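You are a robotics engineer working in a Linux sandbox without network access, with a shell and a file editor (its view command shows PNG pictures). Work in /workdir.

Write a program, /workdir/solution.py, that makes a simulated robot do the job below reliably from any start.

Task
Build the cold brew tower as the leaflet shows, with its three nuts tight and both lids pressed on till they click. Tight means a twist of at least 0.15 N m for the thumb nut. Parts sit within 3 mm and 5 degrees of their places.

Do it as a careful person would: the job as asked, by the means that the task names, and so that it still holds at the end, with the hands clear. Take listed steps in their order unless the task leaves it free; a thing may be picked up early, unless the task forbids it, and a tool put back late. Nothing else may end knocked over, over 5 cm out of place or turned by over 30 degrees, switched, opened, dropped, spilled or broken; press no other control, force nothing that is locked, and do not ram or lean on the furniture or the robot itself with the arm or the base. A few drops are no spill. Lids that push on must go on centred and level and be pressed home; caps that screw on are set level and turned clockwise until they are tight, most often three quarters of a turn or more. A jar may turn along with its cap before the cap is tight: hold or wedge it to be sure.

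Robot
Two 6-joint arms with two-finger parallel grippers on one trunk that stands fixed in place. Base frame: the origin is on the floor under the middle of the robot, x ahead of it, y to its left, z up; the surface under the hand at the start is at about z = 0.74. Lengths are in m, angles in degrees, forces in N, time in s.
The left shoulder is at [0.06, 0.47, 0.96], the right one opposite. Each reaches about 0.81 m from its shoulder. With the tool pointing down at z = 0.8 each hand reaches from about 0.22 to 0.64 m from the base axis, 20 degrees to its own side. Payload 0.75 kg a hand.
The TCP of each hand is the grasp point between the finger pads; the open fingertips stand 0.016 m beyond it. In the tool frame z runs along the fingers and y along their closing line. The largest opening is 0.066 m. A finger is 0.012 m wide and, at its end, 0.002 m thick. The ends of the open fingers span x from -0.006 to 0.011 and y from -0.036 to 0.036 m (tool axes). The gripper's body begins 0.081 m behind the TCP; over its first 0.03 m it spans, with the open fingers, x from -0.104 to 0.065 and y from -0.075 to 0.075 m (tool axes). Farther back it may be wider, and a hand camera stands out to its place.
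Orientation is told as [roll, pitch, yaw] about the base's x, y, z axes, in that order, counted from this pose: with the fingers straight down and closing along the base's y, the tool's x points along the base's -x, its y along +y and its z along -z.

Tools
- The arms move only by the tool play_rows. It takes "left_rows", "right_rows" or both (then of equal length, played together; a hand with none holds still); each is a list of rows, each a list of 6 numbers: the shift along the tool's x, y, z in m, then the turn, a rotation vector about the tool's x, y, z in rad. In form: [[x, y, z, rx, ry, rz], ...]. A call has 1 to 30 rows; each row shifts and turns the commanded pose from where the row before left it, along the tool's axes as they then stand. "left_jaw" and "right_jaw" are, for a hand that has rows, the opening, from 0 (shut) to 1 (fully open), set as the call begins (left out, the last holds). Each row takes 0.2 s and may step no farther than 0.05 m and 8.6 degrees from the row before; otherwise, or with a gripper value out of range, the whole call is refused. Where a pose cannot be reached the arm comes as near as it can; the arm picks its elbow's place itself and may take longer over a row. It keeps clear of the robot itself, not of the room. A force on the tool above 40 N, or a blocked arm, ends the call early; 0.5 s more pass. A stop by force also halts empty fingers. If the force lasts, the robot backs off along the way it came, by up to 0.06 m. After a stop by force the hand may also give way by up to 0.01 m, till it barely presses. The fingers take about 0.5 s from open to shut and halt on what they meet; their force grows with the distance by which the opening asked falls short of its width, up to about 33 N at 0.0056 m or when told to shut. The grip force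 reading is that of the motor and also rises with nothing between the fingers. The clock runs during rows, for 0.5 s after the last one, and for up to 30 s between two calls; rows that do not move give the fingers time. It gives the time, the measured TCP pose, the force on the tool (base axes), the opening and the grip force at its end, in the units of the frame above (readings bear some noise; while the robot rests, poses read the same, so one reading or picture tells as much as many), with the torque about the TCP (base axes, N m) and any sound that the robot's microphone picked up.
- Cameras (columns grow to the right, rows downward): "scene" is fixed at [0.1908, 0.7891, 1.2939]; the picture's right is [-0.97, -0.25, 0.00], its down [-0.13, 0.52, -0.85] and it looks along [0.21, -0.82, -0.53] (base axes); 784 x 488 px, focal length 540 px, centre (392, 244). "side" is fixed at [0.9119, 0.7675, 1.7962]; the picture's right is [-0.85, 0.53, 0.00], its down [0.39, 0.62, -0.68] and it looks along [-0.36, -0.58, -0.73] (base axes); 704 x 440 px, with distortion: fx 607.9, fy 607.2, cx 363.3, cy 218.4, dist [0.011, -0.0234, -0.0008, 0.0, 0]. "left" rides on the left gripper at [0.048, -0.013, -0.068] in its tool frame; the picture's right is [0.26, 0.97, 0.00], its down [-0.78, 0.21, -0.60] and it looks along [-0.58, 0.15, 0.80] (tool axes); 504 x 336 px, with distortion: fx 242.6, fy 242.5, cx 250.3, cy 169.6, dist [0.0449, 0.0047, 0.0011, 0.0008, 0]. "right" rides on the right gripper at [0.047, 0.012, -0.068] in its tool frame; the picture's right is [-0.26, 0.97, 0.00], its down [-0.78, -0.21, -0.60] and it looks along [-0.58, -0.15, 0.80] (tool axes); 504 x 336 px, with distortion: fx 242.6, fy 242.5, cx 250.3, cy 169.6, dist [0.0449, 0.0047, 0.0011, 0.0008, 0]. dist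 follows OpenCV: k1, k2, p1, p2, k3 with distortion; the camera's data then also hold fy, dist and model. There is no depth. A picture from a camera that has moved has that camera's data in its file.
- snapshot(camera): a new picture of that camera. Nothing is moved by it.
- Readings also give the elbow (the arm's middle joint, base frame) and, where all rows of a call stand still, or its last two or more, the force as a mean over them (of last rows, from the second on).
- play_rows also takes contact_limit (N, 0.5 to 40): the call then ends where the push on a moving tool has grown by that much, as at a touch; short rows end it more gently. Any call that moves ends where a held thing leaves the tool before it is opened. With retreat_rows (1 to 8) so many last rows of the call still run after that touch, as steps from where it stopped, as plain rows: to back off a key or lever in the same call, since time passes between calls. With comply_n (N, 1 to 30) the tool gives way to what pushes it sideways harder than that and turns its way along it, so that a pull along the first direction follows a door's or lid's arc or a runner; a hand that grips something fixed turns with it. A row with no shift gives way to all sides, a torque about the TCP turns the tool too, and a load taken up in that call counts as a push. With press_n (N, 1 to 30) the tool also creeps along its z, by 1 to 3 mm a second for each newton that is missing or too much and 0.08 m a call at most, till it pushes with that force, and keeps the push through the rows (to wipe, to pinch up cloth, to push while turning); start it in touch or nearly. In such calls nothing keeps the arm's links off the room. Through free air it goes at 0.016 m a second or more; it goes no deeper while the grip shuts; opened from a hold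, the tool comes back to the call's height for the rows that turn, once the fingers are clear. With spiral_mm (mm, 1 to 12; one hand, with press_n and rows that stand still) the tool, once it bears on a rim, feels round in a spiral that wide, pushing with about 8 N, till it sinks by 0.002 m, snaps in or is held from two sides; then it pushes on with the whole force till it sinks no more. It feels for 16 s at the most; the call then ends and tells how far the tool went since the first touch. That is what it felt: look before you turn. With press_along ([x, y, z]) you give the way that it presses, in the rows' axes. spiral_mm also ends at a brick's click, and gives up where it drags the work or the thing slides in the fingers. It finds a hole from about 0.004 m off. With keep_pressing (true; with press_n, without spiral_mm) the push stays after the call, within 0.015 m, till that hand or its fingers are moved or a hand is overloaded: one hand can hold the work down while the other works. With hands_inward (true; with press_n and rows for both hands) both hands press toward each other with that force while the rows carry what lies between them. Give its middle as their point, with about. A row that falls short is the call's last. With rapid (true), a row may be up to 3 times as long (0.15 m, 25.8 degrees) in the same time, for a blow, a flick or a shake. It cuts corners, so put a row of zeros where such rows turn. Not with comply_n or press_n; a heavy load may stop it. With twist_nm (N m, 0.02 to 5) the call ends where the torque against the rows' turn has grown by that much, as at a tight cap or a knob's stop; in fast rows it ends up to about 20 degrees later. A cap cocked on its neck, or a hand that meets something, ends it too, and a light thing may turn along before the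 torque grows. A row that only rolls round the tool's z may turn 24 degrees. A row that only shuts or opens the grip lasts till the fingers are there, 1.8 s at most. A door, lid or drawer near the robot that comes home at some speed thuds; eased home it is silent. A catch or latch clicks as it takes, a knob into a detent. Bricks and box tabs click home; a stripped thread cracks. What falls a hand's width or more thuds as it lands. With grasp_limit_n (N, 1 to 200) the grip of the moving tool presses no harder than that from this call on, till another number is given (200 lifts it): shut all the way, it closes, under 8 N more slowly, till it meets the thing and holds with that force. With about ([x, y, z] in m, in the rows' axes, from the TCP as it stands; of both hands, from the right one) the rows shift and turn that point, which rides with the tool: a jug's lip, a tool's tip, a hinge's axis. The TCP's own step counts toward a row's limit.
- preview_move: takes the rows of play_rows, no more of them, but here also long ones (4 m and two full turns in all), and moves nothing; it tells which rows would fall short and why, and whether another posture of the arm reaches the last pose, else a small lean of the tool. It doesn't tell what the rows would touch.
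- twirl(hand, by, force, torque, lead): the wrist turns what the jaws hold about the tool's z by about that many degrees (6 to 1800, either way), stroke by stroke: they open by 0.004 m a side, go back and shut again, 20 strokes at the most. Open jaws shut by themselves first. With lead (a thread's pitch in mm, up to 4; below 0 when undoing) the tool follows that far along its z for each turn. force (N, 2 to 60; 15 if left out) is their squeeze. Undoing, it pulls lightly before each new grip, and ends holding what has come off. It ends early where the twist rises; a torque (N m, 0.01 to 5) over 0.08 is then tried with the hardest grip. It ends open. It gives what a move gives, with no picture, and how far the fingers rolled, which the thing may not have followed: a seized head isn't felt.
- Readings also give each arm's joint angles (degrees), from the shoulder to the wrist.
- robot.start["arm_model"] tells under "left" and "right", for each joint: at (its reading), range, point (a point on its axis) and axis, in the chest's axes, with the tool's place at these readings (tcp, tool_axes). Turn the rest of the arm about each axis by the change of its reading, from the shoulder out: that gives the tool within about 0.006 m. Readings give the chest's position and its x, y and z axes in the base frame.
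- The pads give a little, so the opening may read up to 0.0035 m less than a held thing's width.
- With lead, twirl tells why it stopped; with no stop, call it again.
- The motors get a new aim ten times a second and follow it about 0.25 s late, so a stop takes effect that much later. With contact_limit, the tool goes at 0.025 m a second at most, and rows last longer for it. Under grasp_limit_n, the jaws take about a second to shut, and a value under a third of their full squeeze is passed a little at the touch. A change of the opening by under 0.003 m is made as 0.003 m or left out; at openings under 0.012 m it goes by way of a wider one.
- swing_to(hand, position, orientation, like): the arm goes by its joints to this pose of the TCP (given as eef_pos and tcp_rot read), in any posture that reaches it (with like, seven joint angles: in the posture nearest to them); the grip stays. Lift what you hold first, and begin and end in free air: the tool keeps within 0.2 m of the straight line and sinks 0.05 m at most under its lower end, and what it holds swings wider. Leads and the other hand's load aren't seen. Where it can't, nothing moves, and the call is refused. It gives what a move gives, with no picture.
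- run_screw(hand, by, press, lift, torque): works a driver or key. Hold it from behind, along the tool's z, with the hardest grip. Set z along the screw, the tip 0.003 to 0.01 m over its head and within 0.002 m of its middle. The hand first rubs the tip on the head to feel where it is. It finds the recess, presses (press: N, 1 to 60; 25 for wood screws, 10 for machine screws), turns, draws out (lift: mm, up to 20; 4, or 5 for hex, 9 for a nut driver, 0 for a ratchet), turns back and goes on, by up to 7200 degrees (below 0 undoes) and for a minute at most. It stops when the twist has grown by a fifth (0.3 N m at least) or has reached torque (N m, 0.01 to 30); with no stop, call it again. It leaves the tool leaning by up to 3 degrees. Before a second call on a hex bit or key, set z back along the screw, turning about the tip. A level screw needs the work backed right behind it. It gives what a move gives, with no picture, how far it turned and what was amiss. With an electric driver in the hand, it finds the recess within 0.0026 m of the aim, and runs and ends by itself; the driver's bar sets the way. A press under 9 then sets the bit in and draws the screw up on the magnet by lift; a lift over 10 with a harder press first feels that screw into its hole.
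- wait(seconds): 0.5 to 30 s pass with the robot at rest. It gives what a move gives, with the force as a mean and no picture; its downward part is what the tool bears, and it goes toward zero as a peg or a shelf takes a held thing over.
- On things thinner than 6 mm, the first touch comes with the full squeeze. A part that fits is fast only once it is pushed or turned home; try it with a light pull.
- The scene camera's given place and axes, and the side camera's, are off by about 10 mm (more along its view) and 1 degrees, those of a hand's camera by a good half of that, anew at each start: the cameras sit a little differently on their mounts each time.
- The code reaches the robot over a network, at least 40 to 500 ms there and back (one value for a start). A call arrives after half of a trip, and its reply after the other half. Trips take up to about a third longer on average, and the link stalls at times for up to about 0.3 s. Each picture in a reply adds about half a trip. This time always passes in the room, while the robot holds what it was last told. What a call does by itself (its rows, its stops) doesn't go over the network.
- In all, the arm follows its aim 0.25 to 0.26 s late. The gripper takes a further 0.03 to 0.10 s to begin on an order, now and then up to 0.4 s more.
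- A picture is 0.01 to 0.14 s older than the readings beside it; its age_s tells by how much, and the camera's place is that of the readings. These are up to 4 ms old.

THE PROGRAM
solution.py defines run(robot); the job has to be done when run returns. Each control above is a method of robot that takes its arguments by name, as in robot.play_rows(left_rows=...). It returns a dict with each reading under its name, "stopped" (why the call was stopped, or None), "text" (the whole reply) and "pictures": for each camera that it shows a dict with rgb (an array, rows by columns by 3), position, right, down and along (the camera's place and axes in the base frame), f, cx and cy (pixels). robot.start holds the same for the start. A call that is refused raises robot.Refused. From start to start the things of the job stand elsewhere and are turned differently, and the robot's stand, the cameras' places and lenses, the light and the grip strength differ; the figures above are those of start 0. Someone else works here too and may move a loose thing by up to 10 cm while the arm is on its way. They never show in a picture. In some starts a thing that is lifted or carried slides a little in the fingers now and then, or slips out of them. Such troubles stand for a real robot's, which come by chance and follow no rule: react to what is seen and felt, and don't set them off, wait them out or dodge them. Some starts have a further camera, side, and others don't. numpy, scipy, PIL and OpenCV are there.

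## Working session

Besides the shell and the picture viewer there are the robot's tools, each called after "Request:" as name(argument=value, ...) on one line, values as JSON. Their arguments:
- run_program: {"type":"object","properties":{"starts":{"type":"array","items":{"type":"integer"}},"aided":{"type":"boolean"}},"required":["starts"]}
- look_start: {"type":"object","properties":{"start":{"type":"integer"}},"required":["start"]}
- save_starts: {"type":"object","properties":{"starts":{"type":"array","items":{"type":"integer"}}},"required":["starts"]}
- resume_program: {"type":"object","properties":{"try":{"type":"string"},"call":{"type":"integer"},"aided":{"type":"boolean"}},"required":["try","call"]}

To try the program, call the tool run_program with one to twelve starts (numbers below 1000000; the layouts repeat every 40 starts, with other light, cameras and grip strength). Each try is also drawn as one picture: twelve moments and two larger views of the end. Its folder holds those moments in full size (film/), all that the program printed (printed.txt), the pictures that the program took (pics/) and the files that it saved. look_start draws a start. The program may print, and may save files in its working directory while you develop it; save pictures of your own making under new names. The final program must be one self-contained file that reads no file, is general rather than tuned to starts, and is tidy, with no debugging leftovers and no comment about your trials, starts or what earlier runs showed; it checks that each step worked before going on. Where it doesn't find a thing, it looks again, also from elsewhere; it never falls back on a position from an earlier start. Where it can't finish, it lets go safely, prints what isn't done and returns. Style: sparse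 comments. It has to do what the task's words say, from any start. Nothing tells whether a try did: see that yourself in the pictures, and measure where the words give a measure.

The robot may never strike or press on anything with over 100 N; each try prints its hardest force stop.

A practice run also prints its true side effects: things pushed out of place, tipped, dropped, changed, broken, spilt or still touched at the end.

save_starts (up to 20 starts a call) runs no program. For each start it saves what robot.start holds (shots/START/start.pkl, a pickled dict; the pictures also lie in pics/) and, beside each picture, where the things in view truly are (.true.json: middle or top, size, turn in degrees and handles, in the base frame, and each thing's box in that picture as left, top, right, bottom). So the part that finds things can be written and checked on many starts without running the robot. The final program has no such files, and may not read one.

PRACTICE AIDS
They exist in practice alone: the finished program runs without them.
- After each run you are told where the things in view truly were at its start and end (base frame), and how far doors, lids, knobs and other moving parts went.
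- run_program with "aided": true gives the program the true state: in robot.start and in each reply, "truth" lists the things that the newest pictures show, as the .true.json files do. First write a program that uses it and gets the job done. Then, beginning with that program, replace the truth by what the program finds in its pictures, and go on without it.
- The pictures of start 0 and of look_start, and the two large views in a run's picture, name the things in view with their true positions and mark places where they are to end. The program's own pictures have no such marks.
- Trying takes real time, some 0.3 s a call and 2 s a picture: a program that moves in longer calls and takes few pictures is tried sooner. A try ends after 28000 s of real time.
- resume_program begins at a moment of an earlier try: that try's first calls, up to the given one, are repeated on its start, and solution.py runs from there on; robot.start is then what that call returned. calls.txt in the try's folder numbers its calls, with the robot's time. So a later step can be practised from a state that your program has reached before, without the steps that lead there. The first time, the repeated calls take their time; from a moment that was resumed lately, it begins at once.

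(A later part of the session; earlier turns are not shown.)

```bash
cd /workdir; cat src/a_kin.py src/b_space.py
```

```text
"""Builds the cold brew tower with two arms, guided by the hand cameras."""
import collections
import functools
import itertools

import cv2
import numpy as np
from scipy import ndimage, sparse
from scipy.spatial import ConvexHull, cKDTree
from scipy.spatial.transform import Rotation

MM = 0.001
DEG = np.pi / 180
UP = np.array([0.0, 0.0, 1.0])
TABLE, TRAY = 0.74, 0.745


class Trouble(Exception):
    pass


class Halted(Trouble):
    pass


class Awkward(Trouble):
    """A part sits in the hand so that it has to be taken anew."""


# ---------------------------------------------------------------- kinematics

SHOULDER = {"left": np.array([0.06, 0.47, 0.96]), "right": np.array([0.06, -0.47, 0.96])}
SENSE = {"left": np.array([-1, 1, 1, -1, 1, -1.0]), "right": np.ones(6)}
UPPER_ARM, FOREARM, HAND = np.array([0.05955, 0.0, 0.3]), 0.3, 0.19974
LOWEST = np.radians([-110, -60, 22, -160, -80, -162])
HIGHEST = np.radians([110, 68.5, 160, 160, 119, 162])
DOWN = np.diag([-1.0, 1.0, -1.0])


def norm(v):
    return np.linalg.norm(v, axis=-1)


def unit(v):
    return v / norm(v)[..., None]


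def turn(axis, angle):
    c, s = np.cos(angle), np.sin(angle)
    i, j = (axis + 1) % 3, (axis + 2) % 3
    m = np.zeros(np.shape(angle) + (3, 3))
    m[..., axis, axis] = 1
    m[..., i, i], m[..., j, j], m[..., j, i], m[..., i, j] = c, c, s, -s
    return m


def from_rotvec(v):
    return Rotation.from_rotvec(v).as_matrix()


def to_rotvec(m):
    return Rotation.from_matrix(m).as_rotvec()


def frame(rotation=None, position=(0, 0, 0)):
    rotation = np.eye(3) if rotation is None else rotation
    t = np.zeros(np.broadcast_shapes(rotation.shape[:-2], np.shape(position)[:-1]) + (4, 4))
    t[..., :3, :3], t[..., :3, 3], t[..., 3, 3] = rotation, position, 1
    return t


def inverse(t):
    return np.linalg.inv(t)


def carry(t, points):
    return np.asarray(points) @ np.swapaxes(t[..., :3, :3], -1, -2) + (
        t[..., None, :3, 3] if t.ndim > 2 else t[:3, 3])


def shifted(t, shift):
    return frame(t[..., :3, :3], t[..., :3, 3] + shift)


def heading(angle):
    return np.array([np.cos(angle), np.sin(angle), 0.0])


def bearing(v):
    return np.arctan2(v[1], v[0])


def wrap(angle, period=2 * np.pi):
    return (angle + period / 2) % period - period / 2


def aim(azimuth, tilt, roll=0.0):
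    """Tool axes with the fingers leaning by tilt from straight down towards azimuth."""
    return turn(2, azimuth) @ turn(1, -tilt) @ DOWN @ turn(2, roll)


def links(hand, q):
    """The tool's pose, a point on each joint's axis, and the axes."""
    q = np.asarray(q)
    waist = turn(2, q[..., 0])
    upper = waist @ turn(1, q[..., 1])
    fore = upper @ turn(1, q[..., 2])
    rolled = fore @ turn(2, q[..., 3])
    tool = rolled @ turn(1, q[..., 4]) @ turn(2, q[..., 5])
    elbow = SHOULDER[hand] + upper @ UPPER_ARM
    wrist = elbow + FOREARM * fore[..., 2]
    shoulder = SHOULDER[hand] + 0 * elbow
    points = np.stack([shoulder, shoulder, elbow, wrist, wrist, wrist], -2)
    axes = np.stack([waist[..., 2], waist[..., 1], waist[..., 1], fore[..., 2], rolled[..., 1], tool[..., 2]], -2)
    return frame(tool, wrist + HAND * tool[..., 2]), points, axes


def forward(hand, q):
    return links(hand, q)[0]


def jacobian(hand, q, point=None):
    pose, points, axes = links(hand, q)
    point = pose[:3, 3] if point is None else point
    return np.hstack([np.cross(axes, point - points), axes]).T


def joints(hand, pose, like=None):
    """Elbow-up joint angles for a pose, the wrist as near to like as it gets; None out of reach."""
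    r = pose[:3, :3]
    w = pose[:3, 3] - HAND * r[:, 2] - SHOULDER[hand]
    d, upper = norm(w), norm(UPPER_ARM)
    if not 0.1 < d < upper + FOREARM:
        return None
    slope = np.arctan2(np.hypot(w[0], w[1]), w[2])
    q0 = bearing(w)
    q1 = slope - np.arccos((upper**2 + d * d - FOREARM**2) / (2 * upper * d)) - np.arctan2(UPPER_ARM[0], UPPER_ARM[2])
    q2 = slope + np.arccos((FOREARM**2 + d * d - upper**2) / (2 * FOREARM * d)) - q1
    m = (turn(2, q0) @ turn(1, q1 + q2)).T @ r
    near = 0.0 if like is None else like[3]
    q3 = near + wrap(np.arctan2(m[1, 2], m[0, 2]) - near, np.pi)
    m = turn(2, q3).T @ m
    q4 = np.arctan2(m[0, 2], m[2, 2])
    m = turn(1, q4).T @ m
    q5 = np.arctan2(m[1, 0], m[0, 0])
    return np.array([q0, q1, q2, q3, q4, q5 if like is None else like[5] + wrap(q5 - like[5])])


def gravity_torque(hand, q):
    pose, points, axes = links(hand, q)
    elbow, wrist, along = points[..., 2, :], points[..., 3, :], pose[..., :3, 2]
    masses = [(0.8, (SHOULDER[hand] + elbow) / 2, 2), (0.7, 0.39 * elbow + 0.61 * wrist, 3),
              (0.75, wrist + 0.084 * along, 5)]
    return sum(-9.81 * mass * np.cross(axes, centre[..., None, :] - points)[..., 2] * (np.arange(6) < count)
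               for mass, centre, count in masses)


def blend(start, end, count):
    """Poses evenly spaced from start (left out) to end."""
    t = np.arange(1, count + 1)[:, None] / count
    spin = to_rotvec(end[:3, :3] @ start[:3, :3].T)
    return frame(from_rotvec(t * spin) @ start[:3, :3], start[:3, 3] + t * (end[:3, 3] - start[:3, 3]))


def twisted(pose, twist):
    """A pose shifted and turned in its own axes."""
    return pose @ frame(from_rotvec(twist[3:]), twist[:3])


def apart(a, b):
    """Distance and angle between two poses."""
    return norm(a[..., :3, 3] - b[..., :3, 3]), norm(to_rotvec(a[..., :3, :3] @ np.swapaxes(b[..., :3, :3], -1, -2)))


def trace(hand, poses, like=None):
    """Joint angles through a row of poses; None if one is out of reach."""
    path = []
    for pose in poses:
        like = joints(hand, pose, like)
        if like is None:
            return None
        path.append(like)


def leeway(path):
    """The least angle between a path and the ends of the joints' travel."""
    return min((path - LOWEST).min(), (HIGHEST - path).min())


# ---------------------------------------------------------------- clearance

# Cross-sections (z, x from, x to, y from, y to) in mm, in the axes that the right tool has with the joints beyond at zero.
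FINGER = [(16, -2, 8.5, 0, 2), (0, -8, 13, 0, 10), (-20, -17, 20, 1, 19), (-40, -25, 27, 2, 25),
          (-55, -30, 29, 3, 28), (-81, -21, 20, 3, 28)]
PALM = [[(-79, -26, 24, -75, 75), (-100, -30, 27, -75, 75), (-109, -30, 20, -75, 75)],
        [(-106, -40, 14, -17, 17), (-126, -40, 14, -17, 17), (-132, -40, 19, -19, 19)],
        [(-68, 55, 59, 4, 24), (-79, 44, 66, 4, 24), (-91, 48, 54, 4, 24)],
        [(-79, 20, 50, 8, 20), (-88, 20, 50, 8, 20)],
        [(-98, -110, -104, -23, 23), (-116, -121, -56, -23, 23), (-123, -123, -56, -23, 23), (-139, -92, -78, -23, 23)],
        [(-113, -70, -38, -16, 16), (-134, -70, -38, -16, 16)]]
WRIST = [(-131, -36, 13, -16, 16), (-141, -36, 13, -29, 29), (-168, -36, 13, -29, 29), (-213, -13, 13, -29, 29)]
CUFF = [(-186, -19, 19, -25, 25), (-245, -21, 21, -25, 25), (-268, -33, 33, -33, 33)]
BEAM = [(-268, -22, 22, -48, 48), (-325, -22, 22, -48, 48), (-360, -20, 20, -20, 20), (-420, -20, 20, -20, 20),
        (-460, -28, 28, -52, 52), (-525, -28, 28, -52, 52)]
CHAIN = np.tri(4, 6, 2)
LEVER = np.array([0.75, 0.75, 0.55, 0.2, 0.22, 0.12])
PARKED = {"left": np.radians([12, -22, 105, 0, 85, 0]), "right": np.radians([-12, -22, 105, 0, 85, 0])}
FULLY_OPEN, UPPER_RADIUS, ROOMY, FAR = 0.066, 0.05, 0.022, 0.06


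def pieces(hand, width):
    half = width / MM / 2
    fingers = [[(z, x0, x1, side * (half + y0), side * (half + y1)) for z, x0, x1, y0, y1 in FINGER] for side in (1, -1)]
    mirror = np.array([1, 1, 1, 1, 1] if hand == "right" else [1, 1, 1, -1, -1])
    return [np.array(piece) * mirror * MM for piece in fingers + PALM]


def spaced(a, b, step):
    return np.linspace(a, b, int(np.ceil(np.max(np.abs(np.subtract(b, a))) / step)) + 1)


def skin(sections, step):
    points = []
    levels = np.vstack([spaced(a, b, step)[1:] for a, b in zip(sections, sections[1:])])
    for i, (z, x0, x1, y0, y1) in enumerate([sections[0], *levels]):
        x, y = np.meshgrid(spaced(x0, x1, step), spaced(y0, y1, step))
        outside = np.ones(x.shape, bool)
        outside[1:-1, 1:-1] = i in (0, len(levels))
        points.append(np.column_stack([x[outside], y[outside], np.full(outside.sum(), z)]))
    return np.vstack(points)


@functools.cache
def link_points(hand, width_mm, fine):
    """Points on the forearm, its rolling end, the wrist and the hand."""
    links = [skin(np.array(piece) * MM, step * MM if fine else 0.02) for piece, step in ((BEAM, 13), (CUFF, 9), (WRIST, 6))]
    return links + [np.vstack([skin(piece, 0.006 if fine else 0.02) for piece in pieces(hand, width_mm * MM)])]


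@functools.cache
def hand_planes(hand, width_mm):
    return [ConvexHull(skin(piece, 1.0)).equations for piece in pieces(hand, width_mm * MM)]


def posed(hand, q, body):
    return [carry(link, points) for link, points in zip(forward(hand, q * CHAIN), body)]


def gap_to_rings(points, rings):
    """Distance from points to upright rings, each (x, y, inner radius, outer radius, low, high)."""
    x, y, z = np.moveaxis(points.astype(np.float32), -1, 0)[..., None]
    cx, cy, inner, outer, low, high = np.asarray(rings, np.float32).reshape(-1, 6).T
    r = np.sqrt((x - cx) ** 2 + (y - cy) ** 2)
    aside, over = np.maximum(r - outer, inner - r), np.maximum(z - high, low - z)
    return np.where(np.minimum(aside, over) > 0, np.sqrt(aside**2 + over**2), np.maximum(aside, over)).min(-1, initial=1)


def gap_to_segment(points, a, b):
    t = np.clip((points - a) @ (b - a) / ((b - a) @ (b - a)), 0, 1)
    return norm(points - a - t[..., None] * (b - a))


class Space:
    """What one arm has to keep clear of, as things stand now."""

    def __init__(self, arm, rings, leaflet, width=None, load=True, other=True):
        self.hand, self.snags, self.leaflet, partner = arm.hand, arm.snags, leaflet, arm.partner
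        self.rings = np.array([[*SHOULDER[h][:2], 0, 0.085, 0, 0.99] for h in SHOULDER] + list(rings))
        self.bodies = {fine: arm.body(fine, width, load) for fine in (True, False)}
        self.other = other and cKDTree(np.vstack(
            [points for q in (partner.q, *partner.ahead) for points in posed(partner.hand, q, partner.body(True))]))
        self.other_upper = links(partner.hand, partner.q)[1][[0, 2]]

    def gap(self, points, reach):
        """The least distance from the points to anything, if it is within reach."""
        x, y, z = points.T
        centre, normal = self.leaflet
        behind = np.maximum((centre - points) @ normal, np.maximum(z - 1.01, np.abs(y - centre[1]) - 0.24))
        gap = min(reach, z.min() - TABLE + 0.006, behind.min(), np.maximum(x - 0.19, z - 0.84).min(),
                  gap_to_segment(points, *self.other_upper).min() - UPPER_RADIUS)
        low, high = points.min(0), points.max(0)
        beside = norm(self.rings[:, :2] - np.clip(self.rings[:, :2], low[:2], high[:2])) - self.rings[:, 3]
        near = self.rings[np.maximum(beside, low[2] - self.rings[:, 5]) < max(gap, 0)]
        if len(near):
            gap = min(gap, gap_to_rings(points[z < near[:, 5].max() + FAR], near).min())
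        if self.other and gap > 0:
            gap = min(gap, self.other.query(points, distance_upper_bound=gap)[0].min())
        return gap

    def clearance(self, q, fine=True):
        body = posed(self.hand, q, self.bodies[fine])
        gap = min(gap_to_segment(body[-1], *links(self.hand, q)[1][[0, 2]]).min() - 0.04, 0.03 if fine else FAR)
        for points in body[::-1]:
            gap = self.gap(points, gap)
        return gap

    def free(self, a, b, margin):
        """Whether the joints can go straight from a to b; margin gives the clearance needed at each posture."""
        if any(self.clearance(q, False) < margin(q) for q in a + np.outer([0.5, 0.2, 0.8], b - a)):
            return False
        t = 0.0
        while t < 1:
            q = a + t * (b - a)
            gap = self.clearance(q, False) - 0.012
            if gap < margin(q):
                gap = self.clearance(q)
            if gap < margin(q):
                return False
            t += max(gap - margin(q) / 2, 0.008) / max(LEVER @ np.abs(b - a), 1e-6)
        return True

    def exits(self, root):
        """Postures a little up or back from one."""
        pose, back = forward(self.hand, root), -heading(root[0])
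        ways = itertools.product((0.05, 0.12, 0.22), (UP, -pose[:3, 2], unit(UP + back), back))
        postures = [joints(self.hand, shifted(pose, length * direction), root) for length, direction in ways]
        return [q for q in postures if q is not None and leeway(q) > 0]

    def route(self, start, goal, thorough=True):
        """Corners of a free path for the joints, both ends included; it may be tight only near tight ends."""
        ends = np.array([start, goal])
        margins = np.array([min(0.8 * gap, gap - MM) for gap in map(self.clearance, ends)])

        @functools.cache
        def free(a, b, growth):
            return self.free(np.array(a), np.array(b), lambda q: min(ROOMY, *(margins + growth * np.abs(q - ends) @ LEVER)))

        if free(tuple(start), tuple(goal), 0.06):
            return [start, goal]
        outs, ins = ([[tuple(end)]] + [[tuple(end), tuple(q)] for q in self.exits(end)] for end in ends)
        options = sorted(itertools.product(outs, [[], [tuple(PARKED[self.hand])]], ins), key=lambda option: (
            np.abs(np.diff(option[0] + option[1] + option[2][::-1], axis=0)).max(1) + 0.3).sum())
        for growth, (out, via, back) in itertools.product((0.06, 0.0)[:1 + thorough], options):
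            middle = out[-1:] + via + back[-1:]
            if all(free(way[0], way[-1], 0.0) for way in (out, back)) and all(map(free, middle, middle[1:], [growth] * 2)):
                return list(np.array(out + via + back[::-1]))
        trees = [[list(np.array(way)) for way in ways if free(way[0], way[-1], 0.0)] or [[end]]
                 for ways, end in zip((outs, ins), ends)]
        return self.wander(trees, lambda q: min(ROOMY, *margins), 900 * thorough)

    def wander(self, trees, margin, patience):
        rng = np.random.default_rng()
        for step in range(patience):
            mine, theirs = trees[step % 2], trees[1 - step % 2]
            wish = rng.uniform(LOWEST, HIGHEST) * [0.7, 0.7, 0.9, 0.6, 1, 0.7]
            branch = min(mine, key=lambda b: norm(b[-1] - wish))
            q = branch[-1] + (wish - branch[-1]) * min(1, rng.uniform(0.1, 0.8) / norm(wish - branch[-1]))
            if leeway(q) < 0 or not self.free(branch[-1], q, margin):
                continue
            mine.append(branch + [q])
            meeting = min(theirs, key=lambda b: norm(b[-1] - q))
            if self.free(q, meeting[-1], margin):
                path = (mine[-1] + meeting[::-1])[::-1 if step % 2 else 1]
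                short = path[:1]
                while len(path) > 1:
                    path = path[next(i for i in range(len(path) - 1, 0, -1)
                                     if i == 1 or self.free(path[0], path[i], margin)):]
                    short.append(path[0])
                return short
        raise Trouble(f"no free way for the {self.hand} arm")
```

```bash
cd /workdir; cat src/c_arm.py src/d_view.py
```

```text
# ---------------------------------------------------------------- arms

SINGULAR = 7 * DEG
STIFFNESS = np.array([3.3, 3.3, 3.0, 1.95, 1.95, 1.0]) / DEG


def from_reading(position, angles):
    return frame(Rotation.from_euler("xyz", angles, degrees=True).as_matrix() @ DOWN, position)


def lag(hand, q):
    """How far gravity carries each joint past its order, and how far friction holds it back."""
    load = gravity_torque(hand, q)
    sag = load * [0, 0.143, 0.15, 1.3, 0.5, 0] + [0, 0.25, 0, 0, 0, 0]
    band = np.abs(load) * [0, 0.0925, 0, 0, 0, 0] + [0.24, 0.05, 0.48, 0.1, 0.15, 0.5]
    return sag * DEG, band * DEG


class Arm:
    """One arm, moved in terms of its true joint angles."""

    def __init__(self, robot, hand):
        self.robot, self.hand = robot, hand
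        self.partner = self.load = self.grip = self.aimed = self.way_out = None
        self.offset, self.push, self.bias = np.zeros((3, 6))
        self.fingers, self.white = np.zeros(3), np.ones(3)
        self.in_step, self.ahead, self.snags = False, [], []
        self.heard = ""
        self.read(robot.start)
        self.lens = robot.start["pictures"][hand]
        self.mount = self.nominal_mount = inverse(self.pose) @ camera_pose(self.lens)

    @property
    def q(self):
        return self.reading + self.offset

    @property
    def pose(self):
        return forward(self.hand, self.q)

    def body(self, fine, width=None, load=True):
        *arm, hand = link_points(self.hand, round((self.width if width is None else width) / MM), fine)
        held = [carry(self.load.seat, self.load.shape.skin)] if load and self.load else []
        return [*arm, np.vstack([hand + self.fingers, *held])]

    def read(self, reply):
        q = np.radians(np.delete(reply[self.hand + "_joint angles"], 2)) * SENSE[self.hand]
        told, model = from_reading(reply[self.hand + "_eef_pos"], reply[self.hand + "_tcp_rot"]), forward(self.hand, q)
        miss = np.r_[told[:3, 3] - model[:3, 3], to_rotvec(told[:3, :3] @ model[:3, :3].T)]
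        weight = np.repeat([10.0, 1.0], 3)
        j = jacobian(self.hand, q) * weight[:, None]
        self.reading = q + np.linalg.solve(j.T @ j + np.eye(6), j.T @ (miss * weight))
        self.width = reply[self.hand + "_grip_width"]
        self.force, self.torque = (np.array(reply[f"{self.hand}_wrist_{kind}"]) for kind in ("force", "torque"))

    def take(self, reply, both=False):
        self.read(reply)
        self.partner.read(reply)
        self.heard += str(reply.get("heard") or "")
        amiss = reply.get("stopped") or next((key for key in reply if "out of reach" in key), None)
        for arm in (self, self.partner)[:1 + both] if amiss else ():
            arm.aimed = forward(arm.hand, arm.reading - lag(arm.hand, arm.q)[0])
            arm.in_step, arm.push = False, np.zeros(6)
        for arm in (self, self.partner):
            if arm.load and (arm.width < max(arm.grip.width - 7 * MM, 0.7 * MM) or arm is self and "left the tool" in str(amiss)):
                say('DROPPED', arm.load.name, arm.load.place * 1000, arm.width, amiss)  #D
                amiss = f"the {arm.load.name} has slipped from the fingers"
                arm.load.astray = True
                arm.unload(frame(None, [*arm.load.place[:2], TABLE]))
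        if amiss:
            raise Halted(str(amiss))

    def unload(self, pose):
        self.load.holder, self.load.seat, self.load = None, pose, None

    def orders(self, path):
        """Orders that bring the joints along a path in spite of sag and friction."""
        sag, band = lag(self.hand, path)
        at, orders = self.q, []
        for q, down, drag in zip(path, sag, band):
            moving = np.abs(q - at) > 0.045 * DEG
            self.push = np.where(moving, np.sign(q - at) * drag, self.push)
            at = np.where(moving, q, at)
            orders.append(at - self.offset - down + self.push + self.bias)
        return np.array(orders)

    def swing(self, q):
        order = self.orders(np.array([q]))[0]
        pose = forward(self.hand, order)
        angles = Rotation.from_matrix(pose[:3, :3] @ DOWN.T).as_euler("xyz", degrees=True)
        like = np.insert(np.degrees(order) * SENSE[self.hand], 2, 0)
        reply = self.robot.swing_to(hand=self.hand, position=pose[:3, 3].tolist(), orientation=angles.tolist(),
                                    like=like.tolist())
        self.aimed, self.in_step = pose, True
        self.take(reply)

    def rows(self, orders):
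        """Orders as rows, which the robot takes to four decimals."""
        rows = []
        for goal in forward(self.hand, orders):
            distance, angle = apart(self.aimed, goal)
            for pose in blend(self.aimed, goal, 1 + int(max(distance / 0.048, angle / (8.4 * DEG)))):
                step = inverse(self.aimed) @ pose
                rows.append(np.r_[step[:3, 3], to_rotvec(step[:3, :3])].round(4))
                self.aimed = twisted(self.aimed, rows[-1])
        return np.array(rows)

    def send(self, orders, partners=None, rest=2, **options):
        """Plays orders, perhaps with the other arm's, and then rests for some rows."""
        rows = {arm.hand + "_rows": arm.rows(own) for arm, own in ((self, orders), (self.partner, partners)) if own is not None}
        count = max(map(len, rows.values())) + rest
        for part in np.array_split(np.arange(count), 1 + (count - 1) // 30):
            chunks = {key: np.pad(own, ((0, count), (0, 0)))[part].tolist() for key, own in rows.items()}
            self.take(self.robot.play_rows(**chunks, **options), len(rows) > 1)

    def follow(self, path, speed=0.18, **options):
        """Goes through a dense path of joint angles, easing in and out."""
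        path = np.vstack([self.q, path])
        poses = forward(self.hand, path)
        distance, angle = apart(poses[:-1], poses[1:])
        effort = np.maximum(np.maximum(distance, 0.27 * angle), 0.2 * np.abs(np.diff(path, axis=0)).max(1))
        rows = np.r_[0, np.cumsum(effort / (0.2 * speed) + 1e-9)]
        count = int(rows[-1] + (2.5 if speed > 0.05 else 1))
        pace = np.minimum(np.minimum(np.arange(count) + 1, count - np.arange(count)), 3 if speed > 0.05 else 1)
        marks = np.cumsum(pace) / pace.sum() * rows[-1]
        self.send(self.orders(np.column_stack([np.interp(marks, rows, angles) for angles in path.T])), **options)

    def go(self, goal, speed=0.18):
        """Straight in the joints; the stretch where the wrist is straight is left to swing_to."""
        self.bias = np.zeros(6)
        if not self.in_step:
            self.swing(self.q)
        start = self.q
        if start[4] * goal[4] < 0 or min(abs(start[4]), abs(goal[4])) < SINGULAR:
            line = np.linspace(start, goal, 100)
            inside = np.flatnonzero(np.abs(line[:, 4]) < SINGULAR)
            if inside[0] > 10:
                self.follow(line[:inside[0]], speed)
            if inside[-1] > 85:
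                return self.swing(goal)
            self.swing(line[inside[-1]])
        self.follow(np.linspace(self.q, goal, 30), speed)

    def line(self, goal, speed=0.08):
        """The tool goes straight to a pose."""
        distance, angle = apart(self.pose, goal)
        path = trace(self.hand, blend(self.pose, goal, 1 + int(max(distance / 0.005, angle / (2 * DEG)))), self.q)
        if path is None or leeway(path) < -2 * DEG:
            raise Trouble(f"out of the {self.hand} arm's reach")
        self.follow(path, speed)

    def settle(self, goal, within=0.6 * MM, tries=6, point=(0, 0, 0)):
        """Small moves till a point that rides with the tool is where the goal has it; tells whether it got there."""
        q = joints(self.hand, goal, self.q)
        if q is None:
            raise Trouble(f"out of the {self.hand} arm's reach")
        for attempt in range(tries + 1):
            miss = norm((carry(self.pose, point) - carry(goal, point)) * [1, 1, 0.4])
            if miss < within or attempt == tries:
                return miss < 2 * within
            self.push = np.zeros(6)
            self.send(self.orders(np.array([q])), rest=1)
            self.bias = np.clip(self.bias + 0.3 * (q - self.q), -0.4 * DEG, 0.4 * DEG)

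    def bear(self, pose, point, force):
        """Gives each joint the lead with which a point of the tool, held up at this pose, pushes straight down."""
        q = joints(self.hand, pose, self.q)
        lead = jacobian(self.hand, q, carry(pose, point))[:3].T @ (-force * UP) / STIFFNESS
        self.send(np.array([q - self.offset - lag(self.hand, q)[0] + lead]))

    def jaws(self, width, force=200.0):
        jaw = float(np.clip(width / FULLY_OPEN, 0, 1))
        self.take(self.robot.play_rows(**{self.hand + "_rows": [[0.0] * 6], self.hand + "_jaw": jaw},
                                       grasp_limit_n=force))

    def open_wide(self):
        if self.width < 0.06 and not self.load:
            self.jaws(FULLY_OPEN)

    def wait(self, seconds):
        self.take(self.robot.wait(seconds=seconds))

    def look(self):
        picture = self.robot.snapshot(camera=self.hand)["pictures"][self.hand]
        reading = joints(self.hand, camera_pose(picture) @ inverse(self.nominal_mount), self.reading)
        if reading is not None and np.abs(reading - self.reading).max() < 4 * DEG:
            self.reading = reading
        return View(self, picture)

    def glimpse(self, q):
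        """The view that the camera would have at these joint angles."""
        view = View(self, self.lens)
        view.readings[self.hand] = q - self.offset
        view.locate()
        return view


# ---------------------------------------------------------------- cameras

GAMMA = 0.7


def camera_pose(picture):
    u, _, v = np.linalg.svd(np.column_stack([picture["right"], picture["down"], picture["along"]]))
    return frame(u @ v, picture["position"])


class View:
    """A picture of a hand's camera, with the state of both arms."""

    def __init__(self, arm, picture):
        self.arm, self.rgb = arm, np.asarray(picture["rgb"])
        self.focal = np.array([picture["f"], picture.get("fy", picture["f"])])
        self.centre = np.array([picture["cx"], picture["cy"]])
        self.bend = np.asarray(picture.get("dist", np.zeros(5)), float)
        self.readings = {a.hand: a.reading for a in (arm, arm.partner)}
        self.widths = {a.hand: a.width for a in (arm, arm.partner)}
        self.play = np.zeros(6)
        self.locate()

    def tones(self):
        """The picture with its dark parts lifted, so that their edges count as much."""
        return (255 * (self.rgb / 255) ** GAMMA).astype(np.float32)

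    def locate(self):
        arm = self.arm
        self.tools = {a.hand: forward(a.hand, self.readings[a.hand] + a.offset) for a in (arm, arm.partner)}
        self.q = self.readings[arm.hand] + arm.offset + self.play
        self.pose = forward(arm.hand, self.q) @ arm.mount
        self.eye = self.pose[:3, 3]

    def move(self, by):
        """Corrects where the camera and its hand are thought to have been."""
        self.pose, self.tools = by @ self.pose, {**self.tools, self.arm.hand: by @ self.tools[self.arm.hand]}
        self.eye = self.pose[:3, 3]

    def project(self, points):
        """Pixels of points; those behind or far beside the camera end outside the picture."""
        p = (points - self.eye) @ self.pose[:3, :3]
        depth = np.maximum(p[..., 2], 0.5 * np.hypot(p[..., 0], p[..., 1]) + 1e-9)
        x, y = p[..., 0] / depth, p[..., 1] / depth
        k1, k2, p1, p2, k3 = self.bend
        r = x * x + y * y
        gain = 1 + r * (k1 + r * (k2 + r * k3))
        return self.centre + self.focal * np.stack([x * gain + 2 * p1 * x * y + p2 * (r + 2 * x * x),
                                                    y * gain + 2 * p2 * x * y + p1 * (r + 2 * y * y)], -1)

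    def straightened(self, pixels):
        matrix = np.column_stack([np.vstack([np.diag(self.focal), [0, 0]]), [*self.centre, 1]])
        return cv2.undistortPoints(np.reshape(pixels, (-1, 1, 2)).astype(float), matrix, self.bend).reshape(-1, 2)

    def onto(self, flat, centre, normal):
        """Where the rays through straightened pixels meet a plane."""
        rays = np.column_stack([flat, np.ones(len(flat))]) @ self.pose[:3, :3].T
        return self.eye + rays * ((centre - self.eye) @ normal / (rays @ normal))[:, None]

    def sample(self, image, pixels, order=cv2.INTER_LINEAR):
        grid = np.asarray(pixels, np.float32)
        return cv2.remap(image, grid if grid.ndim == 3 else grid[:, None], None, order).reshape(
            grid.shape[:-1] + image.shape[2:])


def sighting(arm, point, azimuth, slant, distance, roll=0.0, low=12 * DEG):
    """The tool's pose from which its camera sees a point, low off the picture's middle and so clear of the fingers.

    slant is the angle between the line of sight and straight down."""
    sight = turn(1, low) @ arm.mount[:3, 2]
    axis = np.cross(sight, UP)
    axes = aim(azimuth, slant, roll)
    rotation = axes @ from_rotvec(unit(axis) * np.arcsin(norm(axis)))
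    return frame(rotation, point - distance * axes[:, 2] - rotation @ arm.mount[:3, 3])


# ---------------------------------------------------------------- calibration on the leaflet

PRIOR = np.r_[np.full(6, 3 * DEG), np.full(3, 7 * MM), np.full(3, 0.6 * DEG)]
ENCODER = 0.035 * DEG


def camera_jacobian(arm, q):
    """The camera's shift and turn, in its own axes, for the joints' and the mount's errors."""
    pose = forward(arm.hand, q) @ arm.mount
    return np.hstack([np.kron(np.eye(2), pose[:3, :3].T) @ jacobian(arm.hand, q, pose[:3, 3]), np.eye(6)])


def skew(v):
    return np.cross(np.eye(3), v[..., None, :])


def telling_poses(arm, space, centre, count, rng):
    """Postures with the leaflet in view that together tell most about the arm's errors."""
    pool = []
    for azimuth, slant, distance, roll, aside in rng.uniform([-75, 25, 0.24, -65, -0.08], [75, 72, 0.5, 65, 0.08], (900, 5)):
        q = joints(arm.hand, sighting(arm, centre + [0, aside, 0], azimuth * DEG, slant * DEG, distance, roll * DEG))
        if q is not None and leeway(q) > 8 * DEG and q[4] > 20 * DEG and space.clearance(q, False) > 0.02:
            pose = forward(arm.hand, q) @ arm.mount
            back, lever = pose[:3, :3].T, pose[:3, 3] - centre
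            world = np.block([[back, -back @ skew(lever), (back @ lever)[:, None]], [0 * back, back, np.zeros((3, 1))]])
            j = camera_jacobian(arm, q)
            noise = ENCODER**2 * j[:, :6] @ j[:, :6].T + np.diag(np.repeat([0.2 * MM, 0.04 * DEG], 3) ** 2)
            j = np.hstack([j, world])
            pool.append((q, j.T @ np.linalg.solve(noise, j)))
    known, chosen = np.diag(np.r_[PRIOR**-2, np.ones(7)]), []
    for _ in range(min(count, len(pool))):
        q, gain = pool.pop(int(np.argmax([np.linalg.slogdet(known + gain)[1] for _, gain in pool])))
        known = known + gain
        chosen.append(q)
    tour = [arm.q]
    while chosen:
        tour.append(chosen.pop(int(np.argmin([np.abs(q - tour[-1]).max() for q in chosen]))))
    return tour[1:]


def grey_and_mask(view):
    grey = view.rgb.mean(2).astype(np.float32)
    dark = (grey < 0.4 * np.percentile(grey, 97)).astype(np.uint8)
    return grey, 1 - cv2.dilate(cv2.morphologyEx(dark, cv2.MORPH_OPEN, np.ones((7, 7))), np.ones((7, 7)))


def matched_points(views, leaflet):
    """Sightings (view, point, straightened pixel) of features that two pictures share."""
    sift, found = cv2.SIFT_create(900, contrastThreshold=0.015), []
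    for view in views:
        grey, mask = grey_and_mask(view)
        keys, codes = sift.detectAndCompute(grey.astype(np.uint8), mask)
        if len(keys) > 20:
            flat = view.straightened(np.array([key.pt for key in keys]) - 0.25)
            found.append((view, flat, np.sqrt(codes / codes.sum(1, keepdims=True))))
    sightings, points = {view: ([], []) for view in views}, []
    for (one, flat_a, codes_a), (two, flat_b, codes_b) in itertools.combinations(found, 2):
        alike = codes_a @ codes_b.T
        best = alike.argmax(1)
        second, first = np.sqrt(np.maximum(2 - 2 * np.partition(alike, -2, 1)[:, -2:], 0)).T
        a = np.flatnonzero((first < 0.8 * second) & (alike.argmax(0)[best] == np.arange(len(best))))
        if len(a) < 18:
            continue
        agree = cv2.findHomography(flat_a[a], flat_b[best[a]], cv2.RANSAC, 1.2 / one.focal[0])[1]
        a = a[agree.ravel() > 0] if agree is not None else []
        if len(a) < 18:
            continue
        a = a[np.linspace(0, len(a) - 1, 14).astype(int)]
        here, there = one.onto(flat_a[a], *leaflet), two.onto(flat_b[best[a]], *leaflet)
        if np.median(norm(here - there)) < 0.15:
            for view, flat in ((one, flat_a[a]), (two, flat_b[best[a]])):
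                sightings[view][0].extend(range(len(points), len(points) + len(a)))
                sightings[view][1].extend(flat)
            points.extend((here + there) / 2)
    return sightings, np.array(points)


def tracked_points(views, leaflet):
    """Sightings of corners in a mosaic of the leaflet, to a small part of a pixel."""
    centre, normal = leaflet
    across = unit(np.cross(normal, UP))
    axes = np.array([across, np.cross(normal, across)]) * MM
    size = np.array([520, 380])
    grid = centre + (np.dstack(np.meshgrid(*map(np.arange, size))) - size / 2) @ axes
    layers = []
    for view in views:
        pixels = view.project(grid)
        grey, mask = grey_and_mask(view)
        grey, mask = view.sample(grey, pixels, cv2.INTER_CUBIC), view.sample(mask, pixels, cv2.INTER_NEAREST)
        light = cv2.GaussianBlur(grey * mask, (0, 0), 8) / (cv2.GaussianBlur(mask * 1.0, (0, 0), 8) + 1e-6)
        reach = norm(grid - view.eye)
        grain = reach / view.focal[0] / MM / np.maximum((grid - view.eye) @ normal / reach, 0.05) ** 0.7
        layers.append((((grey / (light + 5) - 1) * mask).astype(np.float32), mask, grain, grey))
    weights = [mask / grain**3 for _, mask, grain, _ in layers]
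    mosaic, shade = (np.float32(sum(w * layer[k] for w, layer in zip(weights, layers)) / (sum(weights) + 1e-9)) for k in (0, 3))
    paper = (shade > 0.8 * np.percentile(shade, 90)).astype(np.uint8)
    paper = cv2.erode(cv2.morphologyEx(paper, cv2.MORPH_CLOSE, np.ones((41, 41))), np.ones((15, 15)))
    corners = cv2.goodFeaturesToTrack(mosaic, 300, 0.02, 12, mask=paper, blockSize=9)
    if corners is None:
        raise Trouble("the leaflet can't be made out")
    sightings = {}
    for view, (layer, mask, grain, _) in zip(views, layers):
        soft = cv2.GaussianBlur(mosaic, (0, 0), np.clip(0.6 * np.median(grain), 0.5, 3))
        pair = [np.clip(128 + 200 * image, 0, 255).astype(np.uint8) for image in (soft, layer)]
        moved, kept, _ = cv2.calcOpticalFlowPyrLK(*pair, corners, None, winSize=(21, 21), maxLevel=1, criteria=(3, 30, 0.005))
        whole = cv2.erode(mask, np.ones((25, 25)))
        ids = [i for i, (old, new) in enumerate(zip(corners[:, 0].tolist(), moved[:, 0].tolist()))
               if kept[i] and whole[int(old[1]), int(old[0])] and cv2.matchTemplate(
                   cv2.getRectSubPix(soft, (21, 21), old), cv2.getRectSubPix(layer, (21, 21), new), cv2.TM_CCOEFF_NORMED) > 0.85]
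        if len(ids) >= 12:
            sightings[view] = (ids, view.straightened(view.project(centre + (moved[ids, 0] - size / 2) @ axes)))
    return sightings, centre + (corners[:, 0] - size / 2) @ axes


def reprojection(p, flat, focal, scale):
    """For points in a camera's axes: the misses in pixels, and misses and slopes weighted against outliers."""
    seen = p[:, :2] / p[:, 2:]
    miss = (flat - seen) * focal
    weight = (1 / np.hypot(scale, norm(miss)))[:, None]
    slope = np.dstack([np.broadcast_to(np.eye(2), (len(p), 2, 2)), -seen]) * (focal * weight / p[:, 2:])[..., None]
    return norm(miss), (miss * weight).ravel(), slope, np.dstack([-slope, slope @ skew(p)])


def solve_bundle(normal, right, free):
    """Solves normal equations whose unknowns after the first free ones are points that don't share terms."""
    normal = normal.tocsr()
    points, mixed = normal[free:, free:].tobsr((3, 3)), normal[free:, :free]
    points.data = np.linalg.inv(points.data)
    carried = points @ mixed
    head = np.linalg.solve((normal[:free, :free] - mixed.T @ carried).toarray(), right[:free] - carried.T @ right[free:])
    return np.r_[head, points @ right[free:] - carried @ head]


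def adjust(arms, sightings, points, scales):
    """Bundle adjustment of joint offsets, camera mounts and points; gives the points that fit well."""
    views = [view for view, (ids, _) in sightings.items() if len(ids)]
    if min(sum(view.arm is arm for view in views) for arm in arms) < 4:
        raise Trouble("the leaflet is seen too seldom")
    first, free = points.copy(), 24 + 6 * len(views)
    stiffness = np.r_[PRIOR, PRIOR, np.full(free - 24, ENCODER), np.full(points.size, 0.1)] ** -2
    for scale in scales:
        blocks, misses, fits = [], [], np.zeros(len(points))
        for k, view in enumerate(views):
            ids, flat = map(np.array, sightings[view])
            off, miss, slope, camera = reprojection((points[ids] - view.eye) @ view.pose[:3, :3], flat, view.focal[0], scale)
            np.add.at(fits, ids, off < 2 * scale)
            camera = camera @ camera_jacobian(view.arm, view.q)
            values = np.dstack([camera, camera[..., :6], slope @ view.pose[:3, :3].T]).reshape(-1, 21)
            own = np.r_[12 * arms.index(view.arm) + np.arange(12), 24 + 6 * k + np.arange(6)]
            columns = np.repeat(np.column_stack([np.tile(own, (len(ids), 1)), free + 3 * ids[:, None] + np.arange(3)]), 2, 0)
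            blocks.append(sparse.csr_matrix((values.ravel(), columns.ravel(), 21 * np.arange(len(values) + 1)),
                                            (len(values), len(stiffness))))
            misses.append(miss)
        drift = [inverse(arm.nominal_mount) @ arm.mount for arm in arms]
        state = np.concatenate([np.r_[arm.offset, d[:3, 3], to_rotvec(d[:3, :3])] for arm, d in zip(arms, drift)]
                               + [view.play for view in views] + [(points - first).ravel()])
        j = sparse.vstack(blocks)
        step = solve_bundle(j.T @ j + sparse.diags(stiffness), j.T @ np.concatenate(misses) - stiffness * state, free)
        for arm, change in zip(arms, step[:24].reshape(2, 12)):
            arm.offset, arm.mount = arm.offset + change[:6], twisted(arm.mount, change[6:])
        for view, change in zip(views, step[24:free].reshape(-1, 6)):
            view.play = view.play + change
        for view in sightings:
            view.locate()
        points = points + step[free:].reshape(-1, 3)
    return points[fits >= 2], np.sqrt(np.mean([view.play**2 for view in views]))


def plane_through(points, centre, normal):
    for slack in (0.06, 0.02, 0.008, 0.003):
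        near = points[np.abs((points - centre) @ normal) < slack]
        if len(near) < 40:
            raise Trouble("the leaflet can't be made out")
        centre = near.mean(0)
        normal = np.linalg.svd(near - centre, full_matrices=False)[2][2]
    middle = np.percentile(near, [2, 98], axis=0).mean(0)
    return middle - normal * ((middle - centre) @ normal), normal * np.sign(normal[0])


def calibrate(arms, views, leaflet):
    """Finds the arms' and cameras' errors; gives the leaflet's middle and normal."""
    points, _ = adjust(arms, *matched_points(views, leaflet), scales=(20, 10, 5, 3, 2, 1, 1, 0.5, 0.5))
    leaflet = plane_through(points, np.median(points, 0), leaflet[1])
    for _ in range(2):
        points, play = adjust(arms, *tracked_points(views, leaflet), scales=(1, 0.4, 0.2, 0.2))
        leaflet = plane_through(points, *leaflet)
    if play > 1.5 * ENCODER:
        raise Trouble("the cameras and the joints don't agree")
    return leaflet


def finger_offset(views):
    """How far the open fingertips, as their own camera sees them, lie off their places in the tool."""
    grey = np.percentile([view.rgb.mean(2) for view in views], 85, axis=0).astype(np.float32)
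    view, arm, tips, pixels = views[0], views[0].arm, [], []
    for side in (1, -1):
        tips.append(np.array([8, side * (arm.width / MM / 2 + 0.4), 15.8]) * MM)
        corner, *edges = view.project(carry(forward(arm.hand, view.q), tips[-1] + np.array(
            [[0, 0, 0], [-10, 0, 0], [3, 5 * side, -12]]) * MM))
        around = corner + np.dstack(np.meshgrid(*[np.arange(-20, 20, 0.2)] * 2))
        patch = view.sample(grey, around, cv2.INTER_CUBIC)
        dark = around[patch <= np.percentile(patch, [3, 60]).mean()]
        pixels.append(dark[np.argsort(dark @ unit(edges - corner).sum(0))[:12]].mean(0))
    _, miss, slope, _ = reprojection(carry(inverse(arm.mount), tips), view.straightened(pixels), view.focal[0], 100)
    offset = arm.mount[:3, :3] @ np.linalg.lstsq(slope.reshape(-1, 3), miss, rcond=None)[0]
    return offset if norm(offset) < 5 * MM else np.zeros(3)
```

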